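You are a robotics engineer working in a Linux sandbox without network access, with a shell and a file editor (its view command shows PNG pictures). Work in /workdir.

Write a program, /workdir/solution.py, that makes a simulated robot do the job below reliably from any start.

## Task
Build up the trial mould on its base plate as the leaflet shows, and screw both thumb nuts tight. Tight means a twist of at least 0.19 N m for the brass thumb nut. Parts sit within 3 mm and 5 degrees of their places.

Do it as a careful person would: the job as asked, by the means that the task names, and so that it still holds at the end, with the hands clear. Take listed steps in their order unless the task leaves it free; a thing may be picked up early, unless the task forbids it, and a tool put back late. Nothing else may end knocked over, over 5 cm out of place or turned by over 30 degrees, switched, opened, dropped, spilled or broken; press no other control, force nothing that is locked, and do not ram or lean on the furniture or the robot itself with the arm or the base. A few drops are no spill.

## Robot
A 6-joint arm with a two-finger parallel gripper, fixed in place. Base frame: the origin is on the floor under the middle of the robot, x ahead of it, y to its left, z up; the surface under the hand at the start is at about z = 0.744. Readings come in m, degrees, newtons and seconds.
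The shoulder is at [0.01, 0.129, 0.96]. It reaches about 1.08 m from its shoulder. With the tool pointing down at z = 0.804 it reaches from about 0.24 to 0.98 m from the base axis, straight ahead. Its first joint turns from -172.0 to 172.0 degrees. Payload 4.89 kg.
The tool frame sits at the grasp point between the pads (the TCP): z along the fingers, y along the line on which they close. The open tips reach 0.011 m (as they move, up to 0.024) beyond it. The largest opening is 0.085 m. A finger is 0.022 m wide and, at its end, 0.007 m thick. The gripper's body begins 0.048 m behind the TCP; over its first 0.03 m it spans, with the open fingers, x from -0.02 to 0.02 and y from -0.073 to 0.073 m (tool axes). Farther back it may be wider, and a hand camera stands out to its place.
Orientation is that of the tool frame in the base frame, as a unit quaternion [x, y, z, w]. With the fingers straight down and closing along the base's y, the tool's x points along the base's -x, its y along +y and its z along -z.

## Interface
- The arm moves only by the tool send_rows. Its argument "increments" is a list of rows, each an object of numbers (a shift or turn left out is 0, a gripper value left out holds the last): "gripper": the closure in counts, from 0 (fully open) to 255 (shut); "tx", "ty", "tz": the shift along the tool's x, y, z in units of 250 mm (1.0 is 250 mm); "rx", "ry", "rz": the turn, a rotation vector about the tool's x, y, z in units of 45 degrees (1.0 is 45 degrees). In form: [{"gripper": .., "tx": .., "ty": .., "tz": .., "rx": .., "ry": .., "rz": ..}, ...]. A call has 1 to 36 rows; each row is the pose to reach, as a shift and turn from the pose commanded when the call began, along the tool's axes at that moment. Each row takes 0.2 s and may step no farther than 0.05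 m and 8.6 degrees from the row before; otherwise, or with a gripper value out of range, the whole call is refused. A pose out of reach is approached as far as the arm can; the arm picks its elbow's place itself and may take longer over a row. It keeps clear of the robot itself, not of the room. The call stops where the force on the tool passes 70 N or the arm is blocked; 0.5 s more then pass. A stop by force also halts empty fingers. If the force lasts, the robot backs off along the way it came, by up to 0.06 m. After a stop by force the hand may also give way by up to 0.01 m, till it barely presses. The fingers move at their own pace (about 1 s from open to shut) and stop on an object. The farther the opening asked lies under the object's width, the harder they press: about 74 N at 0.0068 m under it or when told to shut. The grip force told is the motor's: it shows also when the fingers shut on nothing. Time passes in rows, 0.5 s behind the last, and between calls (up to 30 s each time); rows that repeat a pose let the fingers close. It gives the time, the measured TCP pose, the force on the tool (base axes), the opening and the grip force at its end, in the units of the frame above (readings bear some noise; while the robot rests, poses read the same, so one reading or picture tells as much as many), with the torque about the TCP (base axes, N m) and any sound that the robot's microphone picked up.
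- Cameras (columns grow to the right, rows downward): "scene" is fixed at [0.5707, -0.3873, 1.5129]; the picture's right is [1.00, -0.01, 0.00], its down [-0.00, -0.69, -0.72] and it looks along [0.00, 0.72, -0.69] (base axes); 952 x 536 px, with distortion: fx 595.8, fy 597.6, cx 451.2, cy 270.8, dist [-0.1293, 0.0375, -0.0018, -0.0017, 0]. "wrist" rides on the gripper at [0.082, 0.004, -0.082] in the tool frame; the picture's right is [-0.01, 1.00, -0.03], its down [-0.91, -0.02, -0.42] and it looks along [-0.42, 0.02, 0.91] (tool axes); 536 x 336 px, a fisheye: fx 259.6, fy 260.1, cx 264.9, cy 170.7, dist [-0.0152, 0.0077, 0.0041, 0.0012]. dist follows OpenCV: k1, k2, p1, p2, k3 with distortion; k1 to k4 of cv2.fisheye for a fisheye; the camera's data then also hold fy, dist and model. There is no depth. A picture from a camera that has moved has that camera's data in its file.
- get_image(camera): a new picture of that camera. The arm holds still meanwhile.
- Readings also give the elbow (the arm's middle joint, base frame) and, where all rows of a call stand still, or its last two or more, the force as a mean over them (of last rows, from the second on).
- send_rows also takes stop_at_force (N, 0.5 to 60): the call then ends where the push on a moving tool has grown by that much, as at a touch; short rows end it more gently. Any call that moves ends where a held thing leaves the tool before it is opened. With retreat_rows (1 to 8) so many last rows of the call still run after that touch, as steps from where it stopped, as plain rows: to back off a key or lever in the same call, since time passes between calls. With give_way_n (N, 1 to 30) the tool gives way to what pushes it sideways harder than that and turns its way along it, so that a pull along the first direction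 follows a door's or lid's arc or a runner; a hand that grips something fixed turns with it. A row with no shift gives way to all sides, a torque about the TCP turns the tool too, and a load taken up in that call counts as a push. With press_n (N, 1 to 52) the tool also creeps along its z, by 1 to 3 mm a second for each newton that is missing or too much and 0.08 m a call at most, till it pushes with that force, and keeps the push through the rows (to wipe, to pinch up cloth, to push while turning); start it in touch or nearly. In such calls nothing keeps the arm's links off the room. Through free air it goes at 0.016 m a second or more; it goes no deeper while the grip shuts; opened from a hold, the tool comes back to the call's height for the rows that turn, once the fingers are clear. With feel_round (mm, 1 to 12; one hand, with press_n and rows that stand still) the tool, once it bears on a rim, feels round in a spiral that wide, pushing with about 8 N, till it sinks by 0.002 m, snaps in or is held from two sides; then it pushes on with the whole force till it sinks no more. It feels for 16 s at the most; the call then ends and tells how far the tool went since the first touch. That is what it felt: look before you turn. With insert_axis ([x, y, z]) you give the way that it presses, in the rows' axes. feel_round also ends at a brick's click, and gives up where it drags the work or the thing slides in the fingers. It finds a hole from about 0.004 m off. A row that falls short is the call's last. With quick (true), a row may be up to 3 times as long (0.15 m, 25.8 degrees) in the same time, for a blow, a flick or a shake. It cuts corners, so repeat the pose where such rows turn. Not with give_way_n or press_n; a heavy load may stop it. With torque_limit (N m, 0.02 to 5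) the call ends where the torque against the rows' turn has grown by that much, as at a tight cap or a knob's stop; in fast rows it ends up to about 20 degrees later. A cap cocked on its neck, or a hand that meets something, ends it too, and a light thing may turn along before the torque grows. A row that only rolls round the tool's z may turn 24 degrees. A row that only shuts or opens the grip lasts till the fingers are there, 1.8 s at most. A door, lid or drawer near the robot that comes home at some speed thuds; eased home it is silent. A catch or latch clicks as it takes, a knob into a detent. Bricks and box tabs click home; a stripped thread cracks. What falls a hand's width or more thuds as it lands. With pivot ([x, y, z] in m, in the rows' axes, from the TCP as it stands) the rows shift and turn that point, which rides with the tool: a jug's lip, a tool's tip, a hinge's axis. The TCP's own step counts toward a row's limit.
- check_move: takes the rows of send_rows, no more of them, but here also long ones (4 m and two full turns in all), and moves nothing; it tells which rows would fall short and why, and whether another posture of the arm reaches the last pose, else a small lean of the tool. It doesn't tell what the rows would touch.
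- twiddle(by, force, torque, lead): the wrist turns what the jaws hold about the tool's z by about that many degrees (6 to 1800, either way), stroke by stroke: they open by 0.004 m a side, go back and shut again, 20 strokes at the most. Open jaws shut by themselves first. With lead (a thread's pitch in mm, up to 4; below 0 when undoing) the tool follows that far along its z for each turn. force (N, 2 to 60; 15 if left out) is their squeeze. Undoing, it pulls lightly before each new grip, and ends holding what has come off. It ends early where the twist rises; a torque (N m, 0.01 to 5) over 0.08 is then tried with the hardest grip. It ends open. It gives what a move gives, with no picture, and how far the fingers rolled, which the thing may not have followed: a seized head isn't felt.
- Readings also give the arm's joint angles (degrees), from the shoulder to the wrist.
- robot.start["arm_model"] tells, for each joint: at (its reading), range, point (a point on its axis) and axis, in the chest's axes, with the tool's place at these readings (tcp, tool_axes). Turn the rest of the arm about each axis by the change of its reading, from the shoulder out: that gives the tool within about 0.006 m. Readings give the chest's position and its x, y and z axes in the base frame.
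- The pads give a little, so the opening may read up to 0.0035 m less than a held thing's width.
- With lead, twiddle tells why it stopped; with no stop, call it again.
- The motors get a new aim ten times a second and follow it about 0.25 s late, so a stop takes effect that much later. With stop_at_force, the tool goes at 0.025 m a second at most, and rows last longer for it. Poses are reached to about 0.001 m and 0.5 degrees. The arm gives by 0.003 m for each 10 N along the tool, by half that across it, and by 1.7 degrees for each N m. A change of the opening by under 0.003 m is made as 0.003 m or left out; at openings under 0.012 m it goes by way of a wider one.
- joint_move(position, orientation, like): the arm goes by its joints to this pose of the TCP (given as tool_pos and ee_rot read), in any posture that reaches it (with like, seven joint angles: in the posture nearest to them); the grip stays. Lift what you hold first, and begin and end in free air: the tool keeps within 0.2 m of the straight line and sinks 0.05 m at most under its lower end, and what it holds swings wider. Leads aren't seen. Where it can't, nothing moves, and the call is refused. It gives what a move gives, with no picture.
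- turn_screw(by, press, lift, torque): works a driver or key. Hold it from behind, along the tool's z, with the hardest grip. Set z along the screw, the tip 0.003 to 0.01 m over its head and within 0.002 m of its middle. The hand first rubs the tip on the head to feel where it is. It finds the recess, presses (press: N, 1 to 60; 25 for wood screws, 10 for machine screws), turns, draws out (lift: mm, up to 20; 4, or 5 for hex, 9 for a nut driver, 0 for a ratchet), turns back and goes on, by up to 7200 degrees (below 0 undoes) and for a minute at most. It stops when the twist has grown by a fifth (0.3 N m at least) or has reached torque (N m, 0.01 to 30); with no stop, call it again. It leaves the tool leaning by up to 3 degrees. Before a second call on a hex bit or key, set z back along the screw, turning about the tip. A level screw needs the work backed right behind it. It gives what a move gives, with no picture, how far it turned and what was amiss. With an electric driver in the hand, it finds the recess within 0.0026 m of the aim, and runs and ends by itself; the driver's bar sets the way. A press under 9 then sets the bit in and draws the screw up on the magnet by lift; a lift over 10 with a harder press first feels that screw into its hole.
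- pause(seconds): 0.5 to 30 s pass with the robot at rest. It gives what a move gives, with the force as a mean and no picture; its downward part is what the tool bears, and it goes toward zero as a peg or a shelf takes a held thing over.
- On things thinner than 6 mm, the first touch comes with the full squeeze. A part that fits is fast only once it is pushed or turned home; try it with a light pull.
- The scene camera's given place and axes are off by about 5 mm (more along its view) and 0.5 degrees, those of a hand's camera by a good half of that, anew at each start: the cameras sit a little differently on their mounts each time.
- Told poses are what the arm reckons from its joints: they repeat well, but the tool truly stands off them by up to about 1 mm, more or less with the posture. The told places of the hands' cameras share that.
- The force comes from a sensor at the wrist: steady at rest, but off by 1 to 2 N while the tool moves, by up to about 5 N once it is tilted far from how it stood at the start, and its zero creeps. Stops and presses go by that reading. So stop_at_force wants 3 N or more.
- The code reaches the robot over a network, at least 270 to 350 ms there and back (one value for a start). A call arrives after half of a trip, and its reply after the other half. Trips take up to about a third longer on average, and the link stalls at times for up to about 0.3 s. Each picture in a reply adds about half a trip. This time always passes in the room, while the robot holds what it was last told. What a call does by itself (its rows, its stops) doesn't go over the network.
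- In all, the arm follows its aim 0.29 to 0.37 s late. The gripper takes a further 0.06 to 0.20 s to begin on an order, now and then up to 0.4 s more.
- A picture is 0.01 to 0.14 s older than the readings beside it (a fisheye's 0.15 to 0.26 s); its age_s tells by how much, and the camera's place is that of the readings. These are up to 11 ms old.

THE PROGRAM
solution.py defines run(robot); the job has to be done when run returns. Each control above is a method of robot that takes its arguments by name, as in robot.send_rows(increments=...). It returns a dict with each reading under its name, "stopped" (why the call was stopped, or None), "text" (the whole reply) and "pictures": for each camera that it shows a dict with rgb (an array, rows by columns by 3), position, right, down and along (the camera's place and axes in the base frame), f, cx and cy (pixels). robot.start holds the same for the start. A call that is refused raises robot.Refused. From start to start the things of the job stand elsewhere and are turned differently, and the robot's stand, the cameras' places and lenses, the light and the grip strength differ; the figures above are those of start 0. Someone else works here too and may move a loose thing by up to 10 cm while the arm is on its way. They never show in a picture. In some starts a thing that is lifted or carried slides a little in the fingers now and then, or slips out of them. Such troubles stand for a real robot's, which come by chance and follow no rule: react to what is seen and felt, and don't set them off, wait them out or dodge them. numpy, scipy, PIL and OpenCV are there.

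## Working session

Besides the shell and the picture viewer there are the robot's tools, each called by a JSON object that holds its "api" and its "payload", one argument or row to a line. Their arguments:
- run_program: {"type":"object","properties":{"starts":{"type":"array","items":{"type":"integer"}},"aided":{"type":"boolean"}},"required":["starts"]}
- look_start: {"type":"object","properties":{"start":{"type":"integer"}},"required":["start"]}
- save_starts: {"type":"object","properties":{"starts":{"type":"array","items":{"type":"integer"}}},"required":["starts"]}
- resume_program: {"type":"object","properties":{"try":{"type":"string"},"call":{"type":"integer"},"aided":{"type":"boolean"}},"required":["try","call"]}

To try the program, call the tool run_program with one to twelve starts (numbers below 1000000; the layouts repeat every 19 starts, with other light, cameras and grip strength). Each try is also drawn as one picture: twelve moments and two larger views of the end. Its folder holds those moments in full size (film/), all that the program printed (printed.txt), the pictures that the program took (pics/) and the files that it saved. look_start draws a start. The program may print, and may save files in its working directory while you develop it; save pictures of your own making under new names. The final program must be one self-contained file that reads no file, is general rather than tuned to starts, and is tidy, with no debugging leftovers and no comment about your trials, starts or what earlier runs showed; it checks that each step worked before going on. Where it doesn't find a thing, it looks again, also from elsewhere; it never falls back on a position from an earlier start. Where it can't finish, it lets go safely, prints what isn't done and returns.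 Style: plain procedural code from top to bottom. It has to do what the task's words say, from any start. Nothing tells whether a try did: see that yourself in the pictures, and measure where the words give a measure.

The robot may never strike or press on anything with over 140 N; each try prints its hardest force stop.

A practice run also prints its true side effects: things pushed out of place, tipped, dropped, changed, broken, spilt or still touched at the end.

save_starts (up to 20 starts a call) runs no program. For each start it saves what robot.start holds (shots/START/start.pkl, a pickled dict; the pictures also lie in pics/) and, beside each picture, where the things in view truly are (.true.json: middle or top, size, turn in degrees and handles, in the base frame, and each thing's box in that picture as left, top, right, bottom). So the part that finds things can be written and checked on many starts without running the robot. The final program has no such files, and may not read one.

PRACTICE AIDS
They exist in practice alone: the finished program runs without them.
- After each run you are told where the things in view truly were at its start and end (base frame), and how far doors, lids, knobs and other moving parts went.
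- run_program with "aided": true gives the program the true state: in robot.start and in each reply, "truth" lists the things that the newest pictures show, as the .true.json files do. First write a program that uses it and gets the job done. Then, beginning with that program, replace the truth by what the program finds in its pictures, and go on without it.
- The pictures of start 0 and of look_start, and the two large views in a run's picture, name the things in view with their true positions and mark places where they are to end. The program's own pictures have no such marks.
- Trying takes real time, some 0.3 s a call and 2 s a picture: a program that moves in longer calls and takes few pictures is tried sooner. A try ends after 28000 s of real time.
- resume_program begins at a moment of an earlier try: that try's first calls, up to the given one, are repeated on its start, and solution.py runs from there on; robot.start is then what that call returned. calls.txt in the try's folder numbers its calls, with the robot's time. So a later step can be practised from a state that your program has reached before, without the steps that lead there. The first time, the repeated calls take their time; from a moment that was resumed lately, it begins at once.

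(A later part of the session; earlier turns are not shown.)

```bash
cd /workdir && cat src/e_survey.py src/f_room.py
```

```text
# ---------------------------------------------------------------- surveying the bench

def fly_high(position, axes, height=SAFE_HEIGHT):
    """Puts the camera over a place, on a way that stays above all that may stand on the bench."""
    height += STATE["bench"]
    tcp = np.array([position[0], position[1], 0]) - axes @ STATE["mount"][:3, 3]
    if STATE["aim"][2, 3] < height - 5:
        move(within_reach(at_height(STATE["aim"], height)))
    goal = within_reach(at_height(frame(tcp, axes), height))
    send([within_reach(pose) for pose in poses_between(STATE["aim"], goal, 40.0)], OPEN)


def facing_robot(base):
    """The base plate is the same after half a turn; take the frame whose y points away from the robot."""
    away = base[:2, 1] @ (base[:2, 3] - STATE["arm"]["shoulder"][:2]) > 0
    return base if away else base @ frame([0, 0, 0], rot("z", 180))


def spot_base():
    """The base plate's rough pose, from the scene camera and, failing that, from the wrist at several places."""
    best = fit_base_roughly([make_view(STATE["robot"].start["pictures"]["scene"])], WORK_MIDDLE, WORK_HALF)
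    for bearing in (0, 40, 80, -40, -80):
        if best[0] > 0.45:
            break
        place = STATE["arm"]["shoulder"] + rot("z", bearing) @ [450, 0, 0]
        fly_high(place, pointing(bearing))
        for view in (look(), look_from_scene()):
            best = max(best, fit_base_roughly([view], WORK_MIDDLE, WORK_HALF), key=lambda found: found[0])
    return facing_robot(best[1]) if best[0] > 0.4 else None


def survey_views(base, shift=0.0):
    """Pictures of the bench from a row along its front and a row along its back."""
    views = []
    for y, places, turn, pitch in ((-240, (420, 180, -60, -300), 0, 10), (130, (-300, -60, 180, 420), 160, 25)):
        for x in places:
            place = apply(base, [x + shift, y + shift / 2, 0])
            fly_high(place, pointing(heading_to(place) + turn, pitch))
            views.append(look())
    return views


def viewing_pose(target, distance, axes):
    """The tool pose at which the camera looks straight at the target."""
    camera = STATE["mount"]
    return frame(target - axes @ (camera[:3, 3] + distance * camera[:3, 2]), axes)


def calibrate(views, reaches):
    """Fits the base plate's pose and size, and the wrist camera's seat on the hand, to the views."""
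    base, scale, values = STATE["base"], STATE["scale"], np.zeros(13)
    values[6:9] = STATE["camera_fix"][:3, 3]
    values[9:12] = Rotation.from_matrix(STATE["camera_fix"][:3, :3]).as_rotvec()
    spread = np.array([10, 10, 15, 0.002, 0.002, 0.05, 2, 2, 4, 0.005, 0.005, 0.005, 0.05])

    def unpack(v):
        return frame(base[:3, 3] + v[:3], rotvec(v[3:6]) @ rot("z", yaw_of(base))), frame(v[6:9], rotvec(v[9:12]))

    def errors(v):
        pose, fix = unpack(v)
        return np.concatenate([edge_errors(m, inv(m["view"]["told"] @ fix) @ pose, (scale + v[12]) / STATE["scale"])
                               for m in matches])

    for reach in reaches:
        matches = [m for m in (match_edges(view, shape_of("base"), STATE["base"], reach) for view in views) if m]
        if not matches:
            return 0.0
        values = solve(errors, np.concatenate([m["weights"] * m["strength"] for m in matches]), values, spread, 0.4 * reach)
        STATE["base"], STATE["camera_fix"] = unpack(values)
        STATE["scale"] = scale + values[12]
    STATE["bench"] = STATE["base"][2, 3] - STATE["scale"] * BASE_HEIGHT
    return agreement(matches)


def nearest_views(views, pose, count=4):
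    return sorted(views, key=lambda view: norm(view["told"][:3, 3] - pose[:3, 3]) / view["f"][0])[:count]


def rack_seats(rack):
    return [rack @ frame(STATE["scale"] * np.array([x, y, RACK_FLOOR])) for x, y in RACK_SEATS]


def find_rack(views, centre, half):
    """The pose of the rack of ejector pins, or None."""
    for score, guess in find_standing(views, "rack", centre, half)[:1]:
        ways = [fit_pose(nearest_views(views, guess), shape_of("rack"), guess @ frame([0, 0, 0], rot("z", turn)),
                         standing_spread("rack"), (3, 2, 2)) for turn in (0, 180)]
        return max(ways, key=lambda way: way[1])[0] if score > FOUND else None
    return None


def take_stock(views):
    """Lists the rack and the loose parts; those that the views don't show count as lost."""
    middle = apply(STATE["base"], [60, 0, 0])
    rack = find_rack(views, middle, 480)
    STATE["loose"] = [] if rack is None else [{"kind": "rack", "pose": rack, "lost": False}]
    for kind, places, _, _ in STEPS:
        if kind == "ejector pin":
            poses = [] if rack is None else rack_seats(rack)
        else:
            poses = [pose for score, pose in find_standing(views, kind, middle, 480, len(places))[:len(places)] if score > FOUND]
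        STATE["loose"] += [{"kind": kind, "pose": pose, "lost": False} for pose in poses]
        STATE["loose"] += [{"kind": kind, "pose": frame(middle), "lost": True} for _ in places[len(poses):]]


def close_views():
    """Pictures of the bare base plate from all round and from near by."""
    middle, hand, solids, views = apply(STATE["base"], [0, 0, 25]), hand_balls(OPEN), solids_of(known_things()), []
    for turn, pitch, lean in ((160, 20, 0), (110, 0, 15), (55, 25, 0), (0, -20, 0), (0, 10, 20), (-55, 0, -20), (-130, 20, 0)):
        pose = viewing_pose(middle, 240, pointing(heading_to(middle) + turn, pitch, lean))
        pose = within_reach(at_height(pose, max(pose[2, 3], STATE["bench"] + 165)))
        while min(gaps(pose, hand, solids)) < 20:
            pose = within_reach(shifted(pose, [0, 0, 20]))
        travel(pose, OPEN)
        views.append(look())
    for turn in (0, 180):
        over = frame(middle + [0, 0, 125], pointing(yaw_of(STATE["base"]) + turn))
        for pose in (over, shifted(over, [0, 0, -105])):
            if gaps(pose, hand, solids)[1] > 10:
                travel(pose, 40)
                views.append(look())
    return views


def clutter_views():
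    """(spot, two pictures) for each thing that the arm has to reach over, with the bench behind it to show its height."""
    shoulder, pairs = STATE["arm"]["shoulder"], []
    arm_ways = np.concatenate([np.linspace(shoulder, part["pose"][:3, 3], 30) for part in STATE["loose"]] or [[shoulder]])
    for spot in STATE["map"]["things"]:
        if norm((arm_ways - spot)[:, :2], axis=1).min() < 170 and norm((spot - shoulder)[:2]) < 1000:
            inward = apply(STATE["base"], [100, 100, 0]) - spot
            inward = np.clip(wrap(np.degrees(np.arctan2(inward[1], inward[0])) - heading_to(spot)), -90, 90)
            pairs.append((spot, []))
            for turn in (inward - 35, inward + 35):
                yaw = heading_to(spot) + turn
                fly_high(spot - rot("z", yaw) @ [230, 0, 0], pointing(yaw, -5), 420)
                pairs[-1][1].append(look())
                keep(pairs[-1][1][-1], 'clutter')  #D
    return pairs


def survey():
    """Finds the base plate, the parts and what else stands about. False if there is no base plate."""
    base = spot_base()
    if base is None:
        return False
    views = survey_views(base)
    _, base, STATE["scale"] = fit_base_roughly(nearest_views(views, base), base[:2, 3], 40, (-15, -7.5, 0, 7.5, 15))
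    if base is None:
        return False
    STATE["base"] = facing_robot(base)
    calibrate(views, (4, 3, 2, 2, 2))
    log('rough scale %.3f bench %.1f' % (STATE['scale'], STATE['bench']))  #D
    take_stock(views)
    map_clutter(views)
    side_views, close = clutter_views(), close_views()
    agreed = calibrate(views + close, (6, 5, 4, 3, 2, 2, 2, 2, 2))
    take_stock(views)
    map_clutter(views + close, side_views)
    for t in STATE['map']['things']: log('  thing', t, 380 - from_map('clutter', t + [[x, y, 380] for x in range(-40, 41, 10) for y in range(-40, 41, 10)]).min())  #D
    log('survey %.2f scale %.3f bench %.1f parts %d' % (agreed, STATE['scale'], STATE['bench'], sum(not p['lost'] for p in STATE['loose'])))  #D
    return agreed > 0.45


# ---------------------------------------------------------------- keeping clear of things

def known_parts(but=None):
    """(kind, pose) of the base plate, of what has been fitted to it, and of the rack and the loose parts."""
    return ([("base", STATE["base"])] + [(kind, STATE["base"] @ seat) for kind, seat in STATE["fitted"]]
            + [(part["kind"], part["pose"]) for part in STATE["loose"] if part is not but and not part["lost"]])


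def known_things(but=None):
    return [(shape_of(kind), pose) for kind, pose in known_parts(but)]


def blocks_of(shape):
    """(middle, half sizes, whether it is round) for each of a shape's bodies."""
    return ([((x, y, (low + high) / 2), (a, b, (high - low) / 2), False) for x, y, a, b, low, high in shape.get("boxes", [])]
            + [((x, y, (low + high) / 2), (max(a, b), max(a, b), (high - low) / 2), True)
               for x, y, a, b, low, high in shape.get("cones", [])])


def block_points(middle, half, pitch):
    """Points on the faces of a box."""
    steps = [np.linspace(-1, 1, int(np.ceil(2 * size / pitch)) + 1) for size in half]
    cube = np.stack(np.meshgrid(*steps), -1).reshape(-1, 3)
    return middle + cube[np.abs(cube).max(1) == 1] * half


def silhouettes(view, things):
    mask = np.zeros(view["rgb"].shape[:2], np.uint8)
    for shape, pose in things:
        for middle, half, _ in blocks_of(shape):
            pixels = project(view, apply(pose, block_points(middle, half, 15)))
            pixels = pixels[norm(pixels - view["c"], axis=1) < 1.5 * view["f"][0]]
            if len(pixels):
                cv2.fillConvexPoly(mask, cv2.convexHull(np.round(pixels).astype(np.int32)), 1)
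    return mask


def kit_mask(view):
    return cv2.dilate(silhouettes(view, known_things()), np.ones((7, 7)))


def distance_to(mask, pitch):
    return (pitch * ndimage.distance_transform_edt(~mask) if mask.any() else np.full(mask.shape, 500)).astype(np.float32)


def carve(views, columns):
    """Which points over a foot may belong to the thing: no view shows the bench through them, and not all show the kit."""
    bare, strange = np.zeros((2, *columns.shape[:2]), bool)
    for view in views:
        pixels, bench = project(view, columns), (colour_map(view, "bench") > 0.5) & (clear_of_fingers(view) > 0)
        blur = 6 * view["f"][0] / norm(columns - camera_pose(view)[:3, 3], axis=2)
        bare |= sample(distance_to(~bench, 1), pixels) > blur
        strange |= sample(distance_to(~bench & (kit_mask(view) == 0), 1), pixels) <= blur
    return strange & ~bare if views else ~bare


def map_clutter(views, side_views=()):
    """Maps the bench's top, and the room that is taken by things that aren't of the kit."""
    grid = plane_grid(STATE["base"][:2, 3], WORK_HALF, MAP_PITCH, STATE["bench"])
    bare, strange, seen = np.zeros((3, *grid.shape[:2]))
    for view in views:
        pixels, way = project(view, grid), camera_pose(view)[:3, 3] - grid
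        bench, kit = sample(colour_map(view, "bench"), pixels), sample(kit_mask(view), pixels) > 0
        weight = (sample(clear_of_fingers(view), pixels) > 0.99) * (way[..., 2] / norm(way, axis=2)) ** 6 * (1 - kit / 2)
        bare, strange, seen = bare + weight * bench, strange + weight * (1 - bench) * ~kit, seen + weight
    cells = np.argwhere(ndimage.binary_opening(bare > 0.7 * seen, iterations=6))
    corners = cv2.boxPoints(cv2.minAreaRect(cells[:, ::-1].astype(np.int32)))
    top = cv2.fillConvexPoly(np.zeros(seen.shape, np.uint8), np.round(corners).astype(np.int32), 1)
    inside = distance_to(top == 0, MAP_PITCH)
    feet = ndimage.binary_opening(ndimage.binary_closing((strange > 0.55 * seen) & (inside > 15)), np.ones((4, 4)))
    heights = CLUTTER_HEIGHT * feet
    leaflet = distance_to(distance_to(~feet, MAP_PITCH) > 70, MAP_PITCH) < 105
    if leaflet.any():
        _, (wide, deep), turn = cv2.minAreaRect(grid[leaflet & feet][:, :2].astype(np.float32))
        back = rot("z", turn + 90 * (wide > deep))[:, 0]
        depth = (grid[leaflet & feet] - STATE["base"][:3, 3]) @ back
        heights[leaflet & feet] = np.minimum(25 + LEAFLET_SLOPE * (np.abs(depth) - np.abs(depth).min()), CLUTTER_HEIGHT)
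    labels, count = ndimage.label(feet & ~leaflet)
    things = [grid[labels == label].mean(0) for label in range(1, count + 1)]
    levels = np.arange(0, CLUTTER_HEIGHT + 120, MAP_PITCH)
    taken = levels < heights[..., None]
    for spot, pair in side_views:
        foot = labels == 1 + np.argmin([norm(thing - spot) for thing in things] or [0])
        if foot.any():
            taken[foot] &= (levels < LOW_CLUTTER) | carve(pair, grid[foot][:, None] + levels[:, None] * [0, 0, 1])
    pieces = ndimage.label(taken, np.ones((3, 3, 3)))[0]
    STATE["map"] = {"corner": grid[0, 0], "edge": inside, "things": things,
                    "clutter": distance_to(np.isin(pieces, pieces[..., 0][feet]), MAP_PITCH)}


def from_map(layer, points):
    """How far the points lie from the clutter, or inside the bench's edge."""
    values = STATE["map"][layer]
    cells = (np.asarray(points) - STATE["map"]["corner"]) / MAP_PITCH
    return ndimage.map_coordinates(values, cells.T[[1, 0, 2][:values.ndim]], order=1, mode="nearest")


def hand_balls(opening, held=None):
    """x, y, z and radius of balls that cover the hand and what it holds, in the tool's frame."""
    points = [block_points(middle, half, 8 if half[0] < 15 else 14) for middle, half, _ in blocks_of(finger_shape(opening, 0))]
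    points += [block_points(middle, half, 14) for middle, half, _ in blocks_of(HAND)]
    if held:
        points += [apply(held["pose"], block_points(middle, half, 14)) for middle, half, _ in blocks_of(shape_of(held["kind"]))]
    points = np.concatenate(points)
    return np.vstack([np.column_stack([points, np.zeros(len(points))]), [(0, 0, z, 40) for z in (-140, -170, -200)]])


def body_balls(pose, hand):
    """The hand's balls at that tool pose, and more for the wrist and the forearm."""
    arm = arm_posture(pose)
    joints = [arm["hand"], arm["middle"], arm["hand"] + 40 * pose[:3, 2], arm["wrist"] - 30 * arm["side"]]
    joints += [arm["wrist"] + t * (arm[end] - arm["wrist"]) for end in ("middle", "elbow") for t in (0.15, 0.3, 0.5)]
    return np.vstack([apply(pose, hand[:, :3]), joints]), np.append(hand[:, 3], np.full(len(joints), 48.0))


def solids_of(things):
    """The middles, axes, half sizes and roundness of the things' bodies."""
    bodies = [(apply(pose, middle), pose[:3, :3], half, rounded) for shape, pose in things for middle, half, rounded in blocks_of(shape)]
    return [np.array(column) for column in zip(*bodies)]


def gaps_to(solids, points):
    """How far each point lies from the nearest solid, up to 100."""
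    outside = np.maximum(points.min(0) - solids[0], solids[0] - points.max(0)).max(1) - norm(solids[2], axis=1)
    middles, axes, halves, rounded = (column[outside < 100] for column in solids)
    off = np.abs((points - middles[:, None]) @ axes)
    off[rounded, :, 0], off[rounded, :, 1] = np.hypot(off[rounded, :, 0], off[rounded, :, 1]), 0
    return np.sqrt((np.maximum(off - halves[:, None], 0) ** 2 @ np.ones(3)).min(0, initial=100 ** 2))


def gaps(pose, hand, solids):
    """How far the hand and the arm keep from the solids and from the clutter."""
    points, radii = body_balls(pose, hand)
    return (gaps_to(solids, points) - radii).min(), (from_map("clutter", points) - radii).min()


def travel(goal, opening=None, via=()):
    """Goes to the goal, as low as the things on the way allow. True if nothing stopped it."""
    solids, hand = solids_of(known_things()), hand_balls(max(STATE["opening"], opening or 0), STATE["held"])
    stations = [STATE["aim"], *via, goal]
    way = stations[:1] + [pose for a, b in zip(stations, stations[1:]) for pose in poses_between(a, b, 20.0)]

    def climb(poses):
        height, wanted = poses[0][2, 3], gaps(poses[0], hand, solids)[1] - 4
        for pose in poses:
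            lowest = apply(at_height(pose, 0), hand[:, :3])[:, 2].min()
            height = max(height, STATE["bench"] + TRAVEL_HEIGHT - lowest)
            while height + lowest < STATE["bench"] + CLUTTER_HEIGHT + 25:
                to_things, to_clutter = gaps(within_reach(at_height(pose, height)), hand, solids)
                if to_things > 18 and to_clutter > min(wanted, 40):
                    break
                height += 12
            wanted += 3
            yield height

    heights = np.minimum(list(climb(way)), list(climb(way[::-1]))[::-1])
    rows = [way[0]]
    for here, there, height in zip(way, way[1:], np.maximum(heights[:-1], heights[1:])):
        if abs(height - rows[-1][2, 3]) > 5:
            rows += poses_between(rows[-1], at_height(here, height), 30.0)
        rows.append(at_height(there, height))
    rows = [within_reach(pose) for pose in rows + rows[-1:] + poses_between(rows[-1], goal, 30.0) + [goal]]
    risen = next((i for i, pose in enumerate(rows) if pose[2, 3] > heights[0] - 6), 0)
    return send(rows[1:risen + 1]) and send(rows[risen + 1:], opening) if opening is not None else send(rows[1:])


def carry(goal):
    """Takes the held part to the goal by a way that passes over few other things."""
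    held, start = STATE["held"], STATE["aim"]
    first, last = (np.append((pose @ held["pose"])[:2, 3], STATE["bench"] + 10) for pose in (start, goal))
    spots = plane_grid((first + last) / 2, norm(last - first) / 2 + 90, 30, first[2]).reshape(-1, 3)
    solids, size, costs = solids_of(known_things()), min(reach_of(held["kind"]), 45), 0.0
    for end in (first, last):
        points = np.linspace(end, spots, 24).reshape(-1, 3)
        room = np.min([gaps_to(solids, points), from_map("clutter", points) - 90, from_map("edge", points) - 90], axis=0)
        costs = costs + norm(spots - end, axis=1) * (0.3 + rises(room - size, 30, 0).reshape(24, -1).mean(0))
    for spot in spots[np.argsort(costs)[:10]]:
        share = norm(spot - first) / (norm(spot - first) + norm(spot - last) + 1e-6)
        axes = pointing(*((1 - share) * angles_of(start) + share * angles_of(goal)))
        via = at_height(frame(spot - axes @ held["pose"][:3, 3], axes), start[2, 3])
        if reachable(via):
            return travel(goal, via=[via])
    return travel(goal)
```

```bash
cd /workdir && cat src/g_locate.py src/h_record.py
```

```text
# ---------------------------------------------------------------- finding a part that lies anyhow

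def middle_of(kind):
    return np.array([0, 0, height_of(kind) / 2])


def reach_of(kind):
    """How far the part extends from its middle."""
    return norm(surface_points(shape_of(kind), 99) - middle_of(kind), axis=1).max()


def flipped(kind, pose):
    return pose @ frame(2 * middle_of(kind), rot("x", 180))


def surface_points(shape, pitch, grow=0.0):
    points = []
    for middle, half, rounded in blocks_of(shape):
        half = np.maximum(np.add(half, grow), 0.1)
        unit = block_points(0, half, pitch) / half
        if rounded:
            unit[:, :2] *= (np.abs(unit[:, :2]).max(1) / (norm(unit[:, :2], axis=1) + 1e-9))[:, None]
        points.append(middle + unit * half)
    return np.concatenate(points)


def unlike_bench(view):
    """How much each pixel differs from the bench round it, from 0 to 1."""
    if "unlike" not in view:
        logs = np.log(cv2.GaussianBlur(view["rgb"].astype(np.float32), (0, 0), 0.7) + 12)
        bench = colour_map(view, "bench")[..., None] + np.float32(1e-4)
        off = logs - cv2.GaussianBlur(logs * bench, (0, 0), 14) / cv2.GaussianBlur(bench, (0, 0), 14)[..., None]
        light = off.mean(2)
        view["unlike"] = np.max([1 - bench[..., 0], rises(light, 0.12, 0.3), rises(-light, 0.22, 0.45),
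                                 rises(norm(off - light[..., None], axis=2), 0.07, 0.15)], axis=0)
    return view["unlike"]


def expected_look(view, parts):
    """For each pixel the distance to the known part that it shows, and how much it differs from that part or the bench."""
    depth, faces = np.full(view["rgb"].shape[:2], 1e4, np.float32), np.zeros(view["rgb"].shape[:2], int)
    for number, (kind, pose) in enumerate(parts):
        points = surface_points(shape_of(kind), 1.3)
        on_top = np.isclose(points[:, 2], sum(size[2] for size in blocks_of(shape_of(kind))[0][:2]))
        points = apply(inv(camera_pose(view)) @ pose, points)
        pixels = to_pixels(view, points)
        for face in (0, 1):
            shown, layer = in_picture(view, pixels, 0) & (on_top == face), np.full_like(depth, 1e4)
            np.minimum.at(layer, tuple(np.rint(pixels[shown, ::-1]).astype(int).T), np.float32(norm(points[shown], axis=1)))
            layer = cv2.erode(layer, np.ones((3, 3)))
            faces, depth = np.where(layer < depth, 1 + 2 * number + face, faces), np.minimum(depth, layer)
    odd, logs = unlike_bench(view).copy(), np.log(smooth_image(view) + 12)
    for face in np.unique(faces[faces > 0]):
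        shades = logs[faces == face]
        odd[faces == face] *= 0.15 + 0.75 * rises(np.abs(shades - np.median(shades, axis=0)).max(1), 0.06, 0.2)
    return depth, odd


def odd_edges(view, things):
    """For eight directions, how near each pixel lies to an edge that doesn't belong to the known things."""
    image = smooth_image(view)
    dx, dy = (cv2.Sobel(image, cv2.CV_32F, *order) for order in ((1, 0), (0, 1)))
    facing = cv2.blur((dx * dx - dy * dy).sum(2), (3, 3)) + 2j * cv2.blur((dx * dy).sum(2), (3, 3))
    edges = (cv2.Canny(image.astype(np.uint8), 14, 28, L2gradient=True) > 0) & (clear_of_fingers(view) > 0)
    _, _, pixels, normals = (np.concatenate(column) for column in zip(*(visible_outline(view, *thing, things) for thing in things)))
    layers = []
    for way in np.exp(2j * np.pi * np.arange(8) / 8):
        known = np.zeros(edges.shape, np.uint8)
        alike = np.abs(np.angle((normals @ [1, 1j]) ** 2 / way)) < 0.7
        strokes = pixels[alike, None] + normals[alike, None, ::-1] * [[3, -3], [-3, 3]]
        cv2.polylines(known, np.rint(strokes).astype(np.int32), False, 1, 2)
        near = 1 / (1 + (distance_to(edges & (known == 0) & (np.abs(np.angle(facing / way)) < 0.7), 1) / 1.8) ** 2)
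        layers.append(np.maximum(near, 0.3 * known))
    return np.array(layers)


def stray_volume(views, looks, kind, grid):
    """For each point of the grid, how well all views agree that a part of that kind fills it."""
    points, total, count = grid.reshape(len(grid), -1, 3), 0.0, 0.0
    for view, (depth, odd) in zip(views, looks):
        pixels = project(view, points)
        shown = sample(clear_of_fingers(view), pixels) * (norm(points - camera_pose(view)[:3, 3], axis=2) < sample(depth, pixels))
        evidence = sample(odd * (0.65 + 0.35 * colour_map(view, COLOURS[kind])), pixels)
        total, count = total + shown * np.log(evidence + 0.05) - 0.3 * (1 - shown), count + 0.3 + 0.7 * shown
    points = grid.reshape(-1, 3)
    free = (from_map("clutter", points) > 8) & (from_map("edge", points) > 12) & (points[:, 2] >= STATE["bench"])
    return (np.exp(total / count).ravel() * free).reshape(grid.shape[:-1])


def volume_merit(views, kind, centre, half, parts, rng):
    """Likely places for the part's middle, and a function that tells how well poses fill the volume and rest on something."""
    grid = np.stack([plane_grid(centre, half, HULL_PITCH, STATE["bench"] + z) for z in np.arange(-1, 56) * HULL_PITCH], 2)
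    filled = stray_volume(views, [expected_look(view, parts) for view in views], kind, grid)

    def cells_of(points):
        cells = np.rint((points - grid[0, 0, 0]) / HULL_PITCH).astype(int)
        return np.ravel_multi_index((cells[..., 1], cells[..., 0], cells[..., 2]), filled.shape, mode="clip")

    solid = grid[..., 2] < STATE["bench"]
    for other, pose in parts:
        solid.put(cells_of(apply(pose, surface_points(shape_of(other), 2, -1))), True)
    support = distance_to(solid, HULL_PITCH)
    inner, outer = (rng.choice(surface_points(shape_of(kind), 1.5, grow), 70) - middle_of(kind) for grow in (-1.5, 4))

    def merit(places, axes):
        inside, outside = (cells_of(places[:, None] + points @ axes.transpose(0, 2, 1)) for points in (inner, outer))
        return (filled.take(inside).mean(1) - 0.6 * filled.take(outside).mean(1) - 2 * solid.take(inside).mean(1)
                - 0.4 * rises(support.take(outside).min(1), 3, 20))

    chances = filled.ravel() ** 5 * (support.ravel() < norm(outer, axis=1).max()) + 1e-12
    return grid.reshape(-1, 3)[rng.choice(filled.size, 80000, p=chances / chances.sum())], merit


def edge_merit(views, kind, things, rng):
    """A function that tells how well the part's outlines at poses lie on edges that nothing known explains."""
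    middle, layers = middle_of(kind), [odd_edges(view, things) for view in views]
    if is_round(kind):
        sides = np.array([rot("y", elevation)[:, 0] for elevation in (-75, -45, -15, 15, 45, 75)])
    else:
        sides = block_points(0, np.ones(3), 2) / np.sqrt(3)
    outlines = [outline(shape_of(kind), middle + 300 * side) for side in sides]
    strokes = np.array([rng.choice(np.stack([points, points + tangents], 1) - middle, 36, p=weights / weights.sum()).reshape(-1, 3)
                        for points, tangents, weights in outlines])

    def merit(places, axes):
        total = 0.0
        for view, edges in zip(views, layers):
            back = inv(camera_pose(view))
            middles, turned = apply(back, places), back[:3, :3] @ axes
            if is_round(kind):
                across = np.cross(middles, turned[..., 2])
                across /= norm(across, axis=1)[:, None]
                turned = np.dstack([np.cross(across, turned[..., 2]), across, turned[..., 2]])
            side = (-middles[:, None] @ turned @ sides.T)[:, 0].argmax(1)
            pixels = to_pixels(view, np.float32(middles[:, None] + strokes[side] @ turned.transpose(0, 2, 1)))
            step, cells = np.float32(pixels[:, 1::2] - pixels[:, ::2]), np.rint(pixels[:, ::2]).astype(int)
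            way = np.rint(np.arctan2(step[..., 0], -step[..., 1]) * 8 / np.pi).astype(int) % 8
            total = total + edges.take(np.ravel_multi_index((way, cells[..., 1], cells[..., 0]), edges.shape, mode="clip")).mean(1)
        return total / len(views)

    return merit


def stray_guesses(kind, places, by_volume, by_edges, rng):
    """The likeliest poses of the part that differ from each other, by a random search."""
    count, size = len(places) // 2, reach_of(kind)
    square = Rotation.from_euler("ZYX", np.column_stack([rng.uniform(0, 360, count), 90 * rng.integers(0, 4, (count, 2))]), True)
    axes = np.concatenate([square.as_matrix(), Rotation.from_quat(rng.normal(size=(count, 4))).as_matrix()])
    best = np.argsort(-by_volume(places, axes))[:12000]
    places, axes = places[best], axes[best]
    scores = by_volume(places, axes) + by_edges(places, axes)
    for kept, stride in ((1500, 6), (800, 4), (500, 3), (300, 2), (200, 1.2)):
        best = np.argsort(-scores)[:kept]
        places, axes, scores = places[best], axes[best], scores[best]
        for _ in range(20):
            moved = places + rng.normal(0, stride / 2, (kept, 3))
            turned = Rotation.from_rotvec(rng.normal(0, stride / size / 1.5, (kept, 3))).as_matrix() @ axes
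            tried = by_volume(moved, turned) + by_edges(moved, turned)
            better = tried > scores
            places[better], axes[better], scores[better] = moved[better], turned[better], tried[better]
    guesses, columns = [], slice(2, 3) if is_round(kind) else slice(0, 3)
    for i in np.argsort(-scores):
        if not any(norm(places[i] - places[j]) < 4 and np.abs((axes[i] * axes[j]).sum(0)[columns]).min()
                   > np.cos(min(5 / size, 0.4)) for j in guesses):
            guesses.append(i)
    return [frame(places[i], axes[i]) @ frame(-middle_of(kind)) for i in guesses[:12]]


def fit_freely(views, kind, guess, others, reaches=(4, 3, 2, 2)):
    """Fits all of a part's pose, turning it about its middle."""
    middle = frame(middle_of(kind))
    lowered = {name: items - np.array({"holes": [0, 0, 1, 0], "pockets": [0, 0, 1, 0, 0]}.get(name, [0, 0, 0, 0, 1, 1])) * middle[2, 3]
               for name, items in shape_of(kind).items()}
    pose, agreed = fit_pose(views, lowered, guess @ middle, [4, 4, 4, 20, 20, 0 if is_round(kind) else 20], reaches, others, guess[:3, :3])
    return pose @ inv(middle), agreed


def rested(kind, pose):
    """The pose, tipped onto the side that it very nearly lies on, and set on the bench if it very nearly touches that."""
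    middle, limit = apply(pose, middle_of(kind)), min(3.5 / reach_of(kind), 0.15)
    points = (surface_points(shape_of(kind), 2 if is_round(kind) else 99) - middle_of(kind)) @ pose[:3, :3].T
    tips = plane_grid((0, 0), limit, limit / 12, 0).reshape(-1, 3)
    tip = min(tips, key=lambda tip: 0.03 * reach_of(kind) * norm(tip) - (points @ rotvec(tip)[2]).min())
    axes = rotvec(tip * (norm(tip) < 0.95 * limit)) @ pose[:3, :3]
    if abs(axes[2, 2]) > np.cos(limit / 2):
        axes = turning(axes[:, 2], [0, 0, np.sign(axes[2, 2])]) @ axes
    over = middle[2] + (points @ pose[:3, :3] @ axes[2]).min() - STATE["bench"]
    pose = frame(middle - [0, 0, over * (over < 2.5)], axes) @ frame(-middle_of(kind))
    return flipped(kind, pose) if kind in EITHER_WAY_UP and axes[2, 2] < 0 else pose


def find_stray(views, kind, centre, half, guesses):
    """(score, pose) for the likeliest pose of a part that may lie or lean anyhow. The guesses are tried as well."""
    parts = [(other, pose) for other, pose in known_parts() if other == "base" or norm(pose[:2, 3] - centre[:2]) < half + 250]
    things, rng = [(shape_of(other), pose) for other, pose in parts], np.random.default_rng(0)
    (places, by_volume), by_edges = volume_merit(views, kind, centre, half, parts, rng), edge_merit(views, kind, things, rng)
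    guesses = guesses + stray_guesses(kind, places, by_volume, by_edges, rng)
    if kind not in EITHER_WAY_UP:
        guesses += [flipped(kind, guess) for guess in guesses]
    found = []
    for guess in guesses:
        near = [thing for thing in things if norm(thing[1][:2, 3] - guess[:2, 3]) < 170]
        pose, agreed = fit_freely(views, kind, guess, near)
        shown = sum(visible_outline(view, shape_of(kind), pose, near)[1].sum() for view in views)
        merit = max(0, sum(by(apply(pose, middle_of(kind))[None], pose[None, :3, :3])[0] for by in (by_volume, by_edges)))
        found.append(((agreed - 0.25) * shown ** 0.8 * merit, agreed * min(1, merit / 0.8), pose))
    weight, score, pose = max(found, key=lambda item: item[0])
    rival = max([f[0] for f in found if norm(apply(f[2], middle_of(kind)) - apply(pose, middle_of(kind))) > 4 or (abs if kind in EITHER_WAY_UP else float)(f[2][:3, 2] @ pose[:3, 2]) < .95] or [0])  #D
    log('  stray', kind, 'score %.2f weight %.0f rival %.0f tilt %.0f' % (score, weight, rival, np.degrees(np.arccos(np.clip(pose[2, 2], -1, 1)))), apply(inv(STATE['base']) @ pose, middle_of(kind)))  #D
    return score, rested(kind, pose)


# ---------------------------------------------------------------- keeping track of the parts

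def add_part(kind, pose):
    STATE["loose"].append({"kind": kind, "pose": pose, "lost": False})
    return STATE["loose"][-1]


def forget(part):
    STATE["loose"] = [other for other in STATE["loose"] if other is not part]


def spot_of(part):
    return apply(part["pose"], middle_of(part["kind"]))


def points_of(part):
    return apply(part["pose"], surface_points(shape_of(part["kind"]), 4 if is_round(part["kind"]) else 8))


def gap_between(part, things):
    return gaps_to(solids_of(things), points_of(part)).min()


def lose(part):
    """Notes that the part has to be looked for round the place where it last was."""
    part["lost"] = True
    STATE["unsure"].append(spot_of(part))


def empty_seats():
    """(kind, seat, height of its guides) of all that remains to be fitted, in the leaflet's order."""
    seats = [(kind, frame(STATE["scale"] * np.array([x, y, height])), STATE["scale"] * entry)
             for kind, places, height, entry in STEPS for x, y in places]
    return [item for item in seats if not any(np.allclose(item[1], seat) for _, seat in STATE["fitted"])]


def is_upright(pose):
    return pose[2, 2] > 0.9999


def rack_holding(part):
    """The rack, if the part stands in it."""
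    for rack in STATE["loose"]:
        if rack["kind"] == "rack" and part["kind"] == "ejector pin" and is_upright(part["pose"]):
            if any(norm(seat[:3, 3] - part["pose"][:3, 3]) < 4 for seat in rack_seats(rack["pose"])):
                return rack
    return None


def stands(part):
    return is_upright(part["pose"]) and (abs(part["pose"][2, 3] - STATE["bench"]) < 3 or rack_holding(part) is not None)


def place_at(part, pose):
    """Records a part's new pose; the rack takes its pins along."""
    for pin in [pin for pin in STATE["loose"] if rack_holding(pin) is part]:
        pin["pose"] = pose @ inv(part["pose"]) @ pin["pose"]
    part.update(pose=pose, lost=False)


def refit(part, views, height=0.0):
    """The part's pose, shifted and turned on the level to suit the views."""
    free = 0.5 if rack_holding(part) else 4
    turn = 0 if is_round(part["kind"]) and is_upright(part["pose"]) else 3
    return fit_pose(views, shape_of(part["kind"]), part["pose"], [free, free, height, 0, 0, turn],
                    (5, 3, 2, 2) if free > 1 else (2, 2), known_things(but=part))[0]


def shows(views, kind, pose, others):
    """How well the views show a part in that pose, from 0 to 1; None if too little of it would be in view."""
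    matches = [m for m in (match_edges(view, shape_of(kind), pose, 2, others) for view in views) if m]
    return agreement(matches) if sum(m["weights"].sum() for m in matches) > 12 * len(views) else None


def sight(part, views, height=0.0):
    """Fits the part's pose to the views. False if the last of them doesn't show the part there."""
    rack = rack_holding(part)
    if rack and not sight(rack, views):
        return False
    pose = refit(part, views, height)
    agreed = shows(views[-1:], part["kind"], pose, known_things(but=part))
    log('  sight', part['kind'], pose[:3, 3], pose[:3, 3] - part['pose'][:3, 3], 'agree %.2f' % (-1 if agreed is None else agreed))  #D
    if part['kind'] != 'rack': keep(views[-1], 'sight ' + part['kind'], [(shape_of(part['kind']), pose)])  #D
    if agreed is not None and agreed > SEEN:
        place_at(part, pose)
    return agreed is None or agreed > SEEN


def views_round(spot, distance):
    """Pictures of a spot from four sides."""
    views, hand, solids = [], hand_balls(OPEN), solids_of(known_things())
    turns = np.array([-125, -45, 45, 125]) + (len(STATE["mounts"]) * 11 % 41 - 20)
    for turn in turns if arm_posture(STATE["aim"])["roll"] > 0 else turns[::-1]:
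        pose = within_reach(viewing_pose(spot, distance, pointing(heading_to(spot) + turn, -5)))
        while min(gaps(pose, hand, solids)) < 25:
            pose = within_reach(shifted(pose, 20 * (np.eye(3)[2] - pose[:3, :3] @ STATE["mount"][:3, 2]) / 2))
        travel(pose, OPEN)
        views.append(look())
        keep(views[-1], 'round%d' % distance)  #D
    return views


def find_lost(views, spot):
    """Records the lost parts that the views show round the spot, the plainest first, and gives a list of them."""
    found = []
    while True:
        lost = {part["kind"]: part for part in STATE["loose"] if part["lost"] and part["kind"] != "rack"}
        finds = []
        for kind, part in lost.items():
            guesses = [part["pose"]] + [STATE["base"] @ seat for other, seat, _ in empty_seats() if other == kind]
            finds.append((*find_stray(views, kind, spot, 170, [pose for pose in guesses if norm(pose[:3, 3] - spot) < 170]), part))
        score, pose, part = max(finds, key=lambda find: find[0], default=(0, None, None))
        if score < FOUND:
            return found
        place_at(part, pose)
        found.append(part)


def check_record(views, spot, but):
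    """Counts the parts round the spot as lost that the views don't show where they were."""
    for part in STATE["loose"]:
        if not part["lost"] and norm(spot_of(part) - spot) < 150 + reach_of(part["kind"]) and all(part is not other for other in but):
            pose = refit(part, views)
            agreed = shows(views, part["kind"], pose, known_things(but=part))
            log('  record', part['kind'], agreed and '%.2f' % agreed, (pose - part['pose'])[:3, 3])  #D
            if agreed is not None and agreed < STILL_THERE:
                pose = find_rack(views, spot_of(part), 160) if part["kind"] == "rack" else None
            if pose is not None:
                place_at(part, pose)
            elif part["kind"] != "rack":
                part["lost"] = True
    if all(kind != "retainer plate" for kind, _ in STATE["fitted"]):
        for kind, seat in STATE["fitted"]:
            if kind == "ejector pin" and norm(apply(STATE["base"], seat[:3, 3]) - spot) < 200:
                agreed = shows(views, kind, STATE["base"] @ seat, known_things())
                log('  record fitted pin', agreed and '%.2f' % agreed)  #D
                if agreed is not None and agreed < SEEN:
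                    unfit(kind, seat)["lost"] = True


def unfit(kind, seat):
    STATE["fitted"] = [item for item in STATE["fitted"] if item[1] is not seat]
    return add_part(kind, STATE["base"] @ seat)


def look_over(spot):
    """Brings the record of the parts round a spot up to date."""
    STATE["unsure"] = [other for other in STATE["unsure"] if norm(other - spot) > 70]
    log('look over', apply(inv(STATE['base']), spot))  #D
    views = views_round(spot, 310)
    found = find_lost(views, spot)
    missing = sum(part["lost"] for part in STATE["loose"])
    check_record(views, spot, found)
    if sum(part["lost"] for part in STATE["loose"]) > missing:
        found += find_lost(views, spot)
    for part in found:
        if is_round(part["kind"]) and not stands(part) or norm(spot_of(part) - spot) > 120:
            close = views_round(spot_of(part), 170 + reach_of(part["kind"]))
            part["lost"] = True
            score, pose = find_stray(close, part["kind"], spot_of(part), 20 + reach_of(part["kind"]), [part["pose"]])
            if score > SEEN:
                place_at(part, pose)


def search_bench(kind):
    """Looks all over the bench for something that may be a lost part of that kind, and then at each such thing."""
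    views = survey_views(STATE["base"], len(STATE["mounts"]) * 37 % 100 - 50)
    grid, looks = plane_grid(STATE["base"][:2, 3], WORK_HALF, HULL_PITCH, STATE["bench"]), [expected_look(view, known_parts()) for view in views]
    filled = np.max([stray_volume(views, looks, kind, grid + [0, 0, z]) for z in (4, 10, 22)], axis=0)
    for top in peaks(cv2.GaussianBlur(filled ** 3, (0, 0), 2), 4, 81):
        if all(part["lost"] for part in STATE["loose"] if part["kind"] == kind):
            look_over(grid[top])
```

```bash
cd /workdir && cat src/i_grasp.py src/j_pick.py
```

```text
# ---------------------------------------------------------------- planning how to take a part and where to put it

def tip_corners(width):
    return np.array([[x, y, tip_reach(width)] for x in (-11, 11) for y in (-width / 2 - 6, width / 2 + 6)])


def grasp_pose(spot, axes, width, floor):
    """The tool pose at which the pads meet at the spot, or as far over it as keeps their tips above the floor."""
    pose = frame(spot - axes[:, 2] * (tip_reach(width) - 9), axes)
    return at_height(pose, max(pose[2, 3], floor - (tip_corners(width) @ axes[2]).min()))


def closing_lines(kind, pose):
    """(line in the part's frame, width, whether it can be fitted when held so) for the ways that the pads can hold it."""
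    half = blocks_of(shape_of(kind))[0][1]
    if not is_round(kind):
        lines = [(np.eye(3)[i], 2 * half[i], i == 1) for i in (0, 1)]
    else:
        level = np.degrees(np.arctan2(-pose[2, 0], pose[2, 1]))
        turns = range(0, 180, 10) if abs(pose[2, 2]) > 0.85 else (0, 20, -20)
        lines = [(rot("z", level + turn)[:, 0], 2 * half[0], True) for turn in turns]
    lines.append((np.eye(3)[2], height_of(kind), False))
    return [(side * line, width, fits) for line, width, fits in lines for side in (1, -1)
            if width < OPEN - 4 and abs(pose[2, :3] @ line) < 0.72]


def squared_up(kind, held, line):
    """A part's pose in the hand once the pads have centred it and turned it to lie flat against them."""
    pad, turn = np.array([0, 0, 13]), turning(held[:3, :3] @ line, [0, 1, 0])
    spin = np.degrees(np.arctan2(line[1], line[0])) - 90 if is_round(kind) else 0
    middle = (pad + turn @ (apply(held, middle_of(kind)) - pad)) * [1, 0, 1]
    return frame(middle, turn @ held[:3, :3] @ rot("z", spin)) @ frame(-middle_of(kind))


def way_down(kind, held, width, points):
    """How to set down a part that is held so, as upright as can be: a cost, and the tool's and the part's poses over the origin."""
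    middle, best = middle_of(kind), (np.inf, None, None)
    half, tips = points.max(0) - middle, tip_corners(width) - apply(held, middle)
    for up in np.vstack([np.eye(3), -np.eye(3)]):
        x, y, z = held[:3, :3] @ up
        angles = np.degrees([np.arctan2(x, 1e-3 - z), np.arcsin(np.clip(y, -1, 1))])
        topples = np.degrees(np.arctan2(half[up == 0].min(), half @ np.abs(up)))
        for short in (0, 0.3, 0.6):  # the part may be let go by this share of the tilt at which it would topple
            pitch, lean = angles * max(0, 1 - short * topples / (norm(angles) + 1e-9))
            if -38 <= pitch <= 58 and abs(lean) <= 48:
                axes = pointing(0, pitch, lean)
                turned = axes @ held[:3, :3]
                height = max(((middle - points) @ turned[2]).max(), 1 - (tips @ axes[2]).min())
                cost = (TURN_OVER_COST * (1 - (abs(up[2]) if kind in EITHER_WAY_UP else up[2])) + 0.3 * np.hypot(pitch, lean)
                        + 60 * short + (2 + 100 / topples) * (height - half @ np.abs(up)))
                if cost < best[0]:
                    best = (cost, frame([0, 0, height] - axes @ apply(held, middle), axes),
                            frame([0, 0, half @ np.abs(up)], turning(turned @ up, [0, 0, 1]) @ turned) @ frame(-middle))
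    return best


def pad_overlap(tool, faces, width):
    """How far inside its edges the worse of the two pads meets the part's face."""
    on_pad = (faces - tool[:3, 3]) @ tool[:3, :3]
    return np.minimum(tip_reach(width) - on_pad[..., 2], 11 - np.abs(on_pad[..., 0])).max(1).min()


def grasps_across(part, line, width, plain):
    """(cost, spot, tool pose, how far its closing line is tipped off the part's) for grasps across one line of the part."""
    kind, pose = part["kind"], part["pose"]
    (middle, half, _), across = blocks_of(shape_of(kind))[0], pose[:3, :3] @ line
    yaw, slope = np.degrees([np.arctan2(-across[0], across[1]), np.arcsin(across[2])])
    centre, floor, along = apply(pose, middle), points_of(part)[:, 2].min() + 1.3, pose[:3, np.argmax(half)]
    if is_upright(pose):
        centre = apply(pose, [0, 0, STATE["scale"] * GRIP_HEIGHTS[kind]])
        floor = centre[2]
    if is_upright(pose) or max(half) < 2 * np.median(half) or abs(along @ across) > 0.5:
        along = rot("z", yaw)[:, 0]
    along = along * max(9, np.abs(along @ pose[:3, :3]) @ half)
    face = middle + block_points(0, half * (np.eye(3)[2] if is_round(kind) and not line[2] else 1 - np.abs(line)) + 0.01, 2.5)
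    faces = apply(pose, [face + line * width / 2, face - line * width / 2])
    pitches = (0, 3, -3, 6, -6, 10, -10) if plain else (0, 7, -7, 15, -15, 22, -22, 29, -29, 36, -36, 44, 50, 56)
    shares = (0,) if plain else (0, 0.5, -0.5) if is_round(kind) and is_upright(pose) else (0, 0.3, -0.3, 0.6, -0.6, 0.85, -0.85)
    for pitch, share, lift, tipped in product(pitches, shares, (0,) if stands(part) else (0, 1.5, 5), (0, 12) if abs(slope) > 20.5 else (0,)):
        spot, lean = centre + share * along, slope - np.sign(slope) * tipped
        tool = shifted(grasp_pose(spot, pointing(yaw, pitch, lean), width, floor + abs(lean) / 12), [0, 0, lift])
        overlap = pad_overlap(tool, faces, width)
        if overlap > 1.8:
            yield abs(pitch) + abs(lean) + 4 * tipped + 25 * abs(share) + 4 * max(0, 6 - overlap), spot, tool, tipped


def grasp_choices(part, plain):
    """The ways to take a part, or only the plain ones. A skewed hand turns the part as it shuts."""
    kind, pose = part["kind"], part["pose"]
    points = apply(inv(pose), points_of(part))
    for line, width, fits in closing_lines(kind, pose):
        skews = (0,) if plain or abs(pose[2, :3] @ line) > 0.14 or is_round(kind) and abs(pose[2, 2]) > 0.85 else (0, 14, -14, 27, -27)
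        for cost, spot, tool, tipped in grasps_across(part, line, width, plain):
            regrip = not (plain and fits and stands(part) and (kind != "thumb nut" or is_upright(-tool)))
            if regrip:
                cost += REGRIP_COST + way_down(kind, squared_up(kind, inv(tool) @ pose, line), width, points)[0]
            for skew in skews:
                askew = np.radians(abs(skew) + tipped)
                yield {"cost": cost + skew ** 2 / 5, "pose": frame(spot, rot("z", skew)) @ shifted(tool, -spot), "line": line,
                       "width": width, "span": width / np.cos(askew) + 22 * np.tan(askew), "regrip": regrip}


def crowding(pose, hand, solids):
    """A cost that grows as the hand and the arm come near other things; infinite where they would touch a part."""
    if gaps_to(solids, apply(pose, hand[hand[:, 2] > 8, :3])).min() < 1:
        return np.inf
    points, radii = body_balls(pose, hand)
    behind_fingers = (pose[:3, 3] - points) @ pose[:3, 2] > 30
    to_things, to_clutter = gaps(pose, hand, solids)
    to_things = min(to_things, (points[:, 2] - radii)[behind_fingers].min() - STATE["bench"] - 5)
    return 1.5 * max(0, 10 - to_things) ** 2 + 0.08 * max(0, 40 - to_clutter) ** 2 if to_things >= 1 else np.inf


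def plan_grasp(part):
    """The cheapest grasp that the arm reaches, or None."""
    solids, itself = solids_of(known_things(but=part)), solids_of([(shape_of(part["kind"]), part["pose"])])
    best, hands = {"cost": np.inf}, {}
    for plain in (True, False):
        patience = 600
        for grasp in sorted(grasp_choices(part, plain), key=lambda choice: choice["cost"]):
            pose = grasp["pose"]
            if grasp["cost"] >= best["cost"] or not patience:
                break
            if not (reachable(pose, REACH_SPARE + 3) and reachable(shifted(pose, [0, 0, 50]))):
                continue
            patience -= "pose" in best
            for play in (14, 7):
                opening = min(grasp["span"] + play, OPEN)
                if opening not in hands:
                    hands[opening] = hand_balls(opening)
                cost = grasp["cost"] + 14 - play + abs(arm_posture(pose)["roll"] - 60) / 100
                cost += 150 * sum(norm(turn_between(pose, failed)) < 25 for failed in part.get("failed", []))
                cost += crowding(pose, hands[opening], solids) if cost < best["cost"] else 0
                if cost < best["cost"] and gaps(pose, hands[opening], itself)[0] > 1:
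                    best = dict(grasp, cost=cost, opening=opening)
        if best["cost"] < 2 * REGRIP_COST:
            break
    return best if "pose" in best else None


def plan_set_down():
    """The tool's and the part's poses at a place on the bench with room for the hand, now and for the next grasp."""
    held, solids = STATE["held"], solids_of(known_things())
    kind, points = held["kind"], surface_points(shape_of(held["kind"]), 5)
    _, tool, resting = way_down(kind, held["pose"], held["opening"], points)
    size = norm(apply(resting, points)[:, :2], axis=1).max()
    spots = plane_grid(STATE["base"][:2, 3], 480, 20, STATE["bench"]).reshape(-1, 3)
    spots = spots[(from_map("edge", spots) > size + 40) & (from_map("clutter", spots) > size + 30)]
    room = np.min([gaps_to(solids, spots + rot("z", turn) @ [size / 2, 0, 5]) for turn in range(0, 360, 45)], axis=0) - size / 2
    spare = np.array([arm_posture(frame(spot, DOWN))["spare"] for spot in spots])
    costs = (norm(spots - STATE["pose"][:3, 3], axis=1) / 20 + np.maximum(45 - room, 0) + np.maximum(200 - spare, 0) / 20
             + np.maximum(140 - np.minimum(from_map("clutter", spots), from_map("edge", spots)), 0) / 4
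             + 1000 * ((room < 8) | (spare < 40)))
    hand, choices = hand_balls(held["opening"] + 10), []
    for i, yaw in product(np.argsort(costs)[:120:2], range(0, 360, 30)):
        place = frame(spots[i], rot("z", yaw))
        pose, outward = place @ tool, rot("z", heading_to(spots[i]))[:, 0]
        if reachable(pose) and reachable(shifted(pose, [0, 0, 70])) and pose[:3, 2] @ outward > -0.55:
            winding = abs(arm_posture(pose)["roll"] - arm_posture(STATE["pose"])["roll"])
            choices.append((costs[i] + winding / 40 + crowding(pose, hand, solids), place))
    choices.sort(key=lambda choice: choice[0])
    if abs(resting[2, 2]) < 0.5:
        nexts = [plan_grasp({"kind": kind, "pose": place @ resting}) or {"cost": np.inf} for _, place in choices[:40:8]]
        choices = [(cost + grasp["cost"], place) for (cost, place), grasp in zip(choices[:40:8], nexts)]
    place = min(choices, key=lambda choice: choice[0])[1]
    return place @ tool, place @ resting


# ---------------------------------------------------------------- picking up and setting down

def rise_over(part, tool):
    """The shift that takes the finger tips well over the part's top."""
    return np.array([0, 0, points_of(part)[:, 2].max() - apply(tool, tip_corners(20))[:, 2].min() + 45])


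def pick_up(part, grasp):
    """Takes the part and lifts it. False if the part wasn't there or the grip failed."""
    kind, rise, standing = part["kind"], rise_over(part, grasp["pose"]), stands(part)
    log('pick', kind, angles_of(grasp['pose']), 'cost %.0f' % grasp['cost'], 'standing' if standing else 'STRAY', grasp['line'], 'open %.0f' % grasp['opening'])  #D
    if not travel(within_reach(shifted(grasp["pose"], rise)), grasp["opening"]):
        part.setdefault("failed", []).append(grasp["pose"])
        return False
    planned_for, above = part["pose"], look()
    if not sight(part, [above]):
        return False
    goal = part["pose"] @ inv(planned_for) @ grasp["pose"]
    over = within_reach(shifted(goal, rise))
    arrived = send(poses_between(STATE["aim"], over, 5) + poses_between(over, goal, 5), stop_at_force=7)
    if not arrived: log('  BLOCKED', (STATE['pose'] - goal)[:3, 3])  #D
    if not arrived and norm(STATE["pose"][:3, 3] - goal[:3, 3]) < 2:
        arrived = move(shifted(STATE["pose"], [0, 0, 1.5]))
    if arrived and sight(part, [above, look()], 0.7):
        set_opening(0)
        held = squared_up(kind, inv(STATE["pose"]) @ part["pose"], grasp["line"])
        log('  in tool', (inv(STATE["pose"]) @ part["pose"])[:3, 3], 'width %.1f of %.1f' % (STATE['opening'], grasp['width']), STATE['force'])  #D
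        if grasp["width"] - 5 < STATE["opening"] < grasp["span"] + (2 if standing else 4):
            forget(part)
            STATE["held"] = {"kind": kind, "pose": held, "opening": STATE["opening"],
                             "sure": standing and STATE["opening"] < grasp["width"] + 2}
            if move(over, step=15, **({} if standing else {"stop_at_force": 25})) or not STATE["held"]:
                return True
            log('  STUCK')  #D
            STATE["loose"].append(part)
            STATE["held"] = None
        set_opening(grasp["opening"])
    part.setdefault("failed", []).append(goal)
    move(over, step=15)
    return False


def let_go(play=10):
    held, STATE["held"] = STATE["held"], None
    set_opening(min(OPEN, held["opening"] + play))


def set_down():
    """Sets the held part on the bench, as upright as the hand can turn it, and lets it go."""
    held, (goal, resting) = STATE["held"], plan_set_down()
    log('set down', apply(inv(STATE['base']), resting[:3, 3]), angles_of(goal), 'up %.0f' % resting[2, 2])  #D
    arrived = carry(shifted(goal, [0, 0, 20]))
    if STATE["held"]:
        move(at_height(STATE["aim"], goal[2, 3] - 6), step=2, stop_at_force=4)
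    if STATE["held"]:
        log('  down at', (STATE['pose'] - goal)[:3, 3])  #D
        let_go(12)
        part = add_part(held["kind"], rested(held["kind"], shifted(resting, (STATE["pose"] - goal)[:3, 3] * [1, 1, 0])))
        move(within_reach(shifted(STATE["aim"], rise_over(part, STATE["aim"]))), step=10)
        if not (arrived and held["sure"]):
            lose(part)


def plan_nudge(part):
    """The first and last tool pose of a push with the shut fingers that moves the part toward free room, or None."""
    points, middle, hand = points_of(part), spot_of(part), hand_balls(0)
    others, solids, choices = solids_of(known_things(but=part)), solids_of(known_things()), []
    for heading in range(0, 360, 20):
        axes = rot("z", heading)
        room = [gaps_to(others, points + axes @ [step, 0, 2]) for step in (5, 15, 30, 45)]
        hindered = 3000 * np.mean(np.equal(room, 0)) - 2 * np.minimum(room[-1], 40).mean()
        hindered += arm_posture(frame(middle, DOWN))["spare"] / 4 - arm_posture(frame(middle + 45 * axes[:, 0], DOWN))["spare"] / 4
        local = (points - middle) @ axes
        for aside in (0, 8, -8, 20, -20):
            lane = local[np.abs(local[:, 1] - aside) < 7]
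            for turn, pitch in product((0, 90, 180, 270), (0, 25, -25)) if len(lane) else ():
                rear = lane[lane[:, 0] < lane[:, 0].min() + 4]
                spot = middle + axes @ [rear[:, 0].min() - (12 if turn % 180 else 16), aside, rear[:, 2].min() + 1.5]
                start = grasp_pose(spot, pointing(heading + turn, pitch), 0, spot[2])
                tried = sum(norm(turn_between(start, failed)) < 25 for failed in part.get("failed", []))
                choices.append((hindered + abs(aside) + abs(pitch) + 150 * tried, start, shifted(start, 45 * axes[:, 0])))
    for _, start, end in sorted(choices, key=lambda choice: choice[0]):
        if (reachable(start) and reachable(end) and from_map("edge", [end[:3, 3]])[0] > 60 and crowding(start, hand, solids) < 250
                and all(crowding(pose, hand, others) < 250 for pose in poses_between(start, end, 8)[:3])):
            return start, end
    return None


def nudge(part):
    """Pushes a part that can't be gripped a little way. False if there is no room for that either."""
    plan = plan_nudge(part)
    if plan:
        start, end = plan
        log('NUDGE', part['kind'], angles_of(start), STATE['base'][:3, :3].T @ (end - start)[:3, 3])  #D
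        part.setdefault("failed", []).append(start)
        if travel(within_reach(shifted(start, rise_over(part, start))), 0) and move(start, step=5, stop_at_force=6):
            move(end, step=4, stop_at_force=12)
        move(within_reach(shifted(STATE["aim"], rise_over(part, STATE["aim"]))), step=10)
        lose(part)
    return plan is not None


def take_one(parts):
    """Picks up the part that is easiest to take; None if none can be taken, else whether it is held so that it can be fitted."""
    plans = [plan for plan in ((plan_grasp(part), part) for part in parts) if plan[0]]
    if not plans:
        return None
    grasp, part = min(plans, key=lambda plan: plan[0]["cost"])
    if not stands(part) and gap_between(part, known_things(but=part)) < 12:
        STATE["unsure"].append(spot_of(part))
    if not pick_up(part, grasp):
        lose(part)
    return STATE["held"] is not None and not grasp["regrip"]
```

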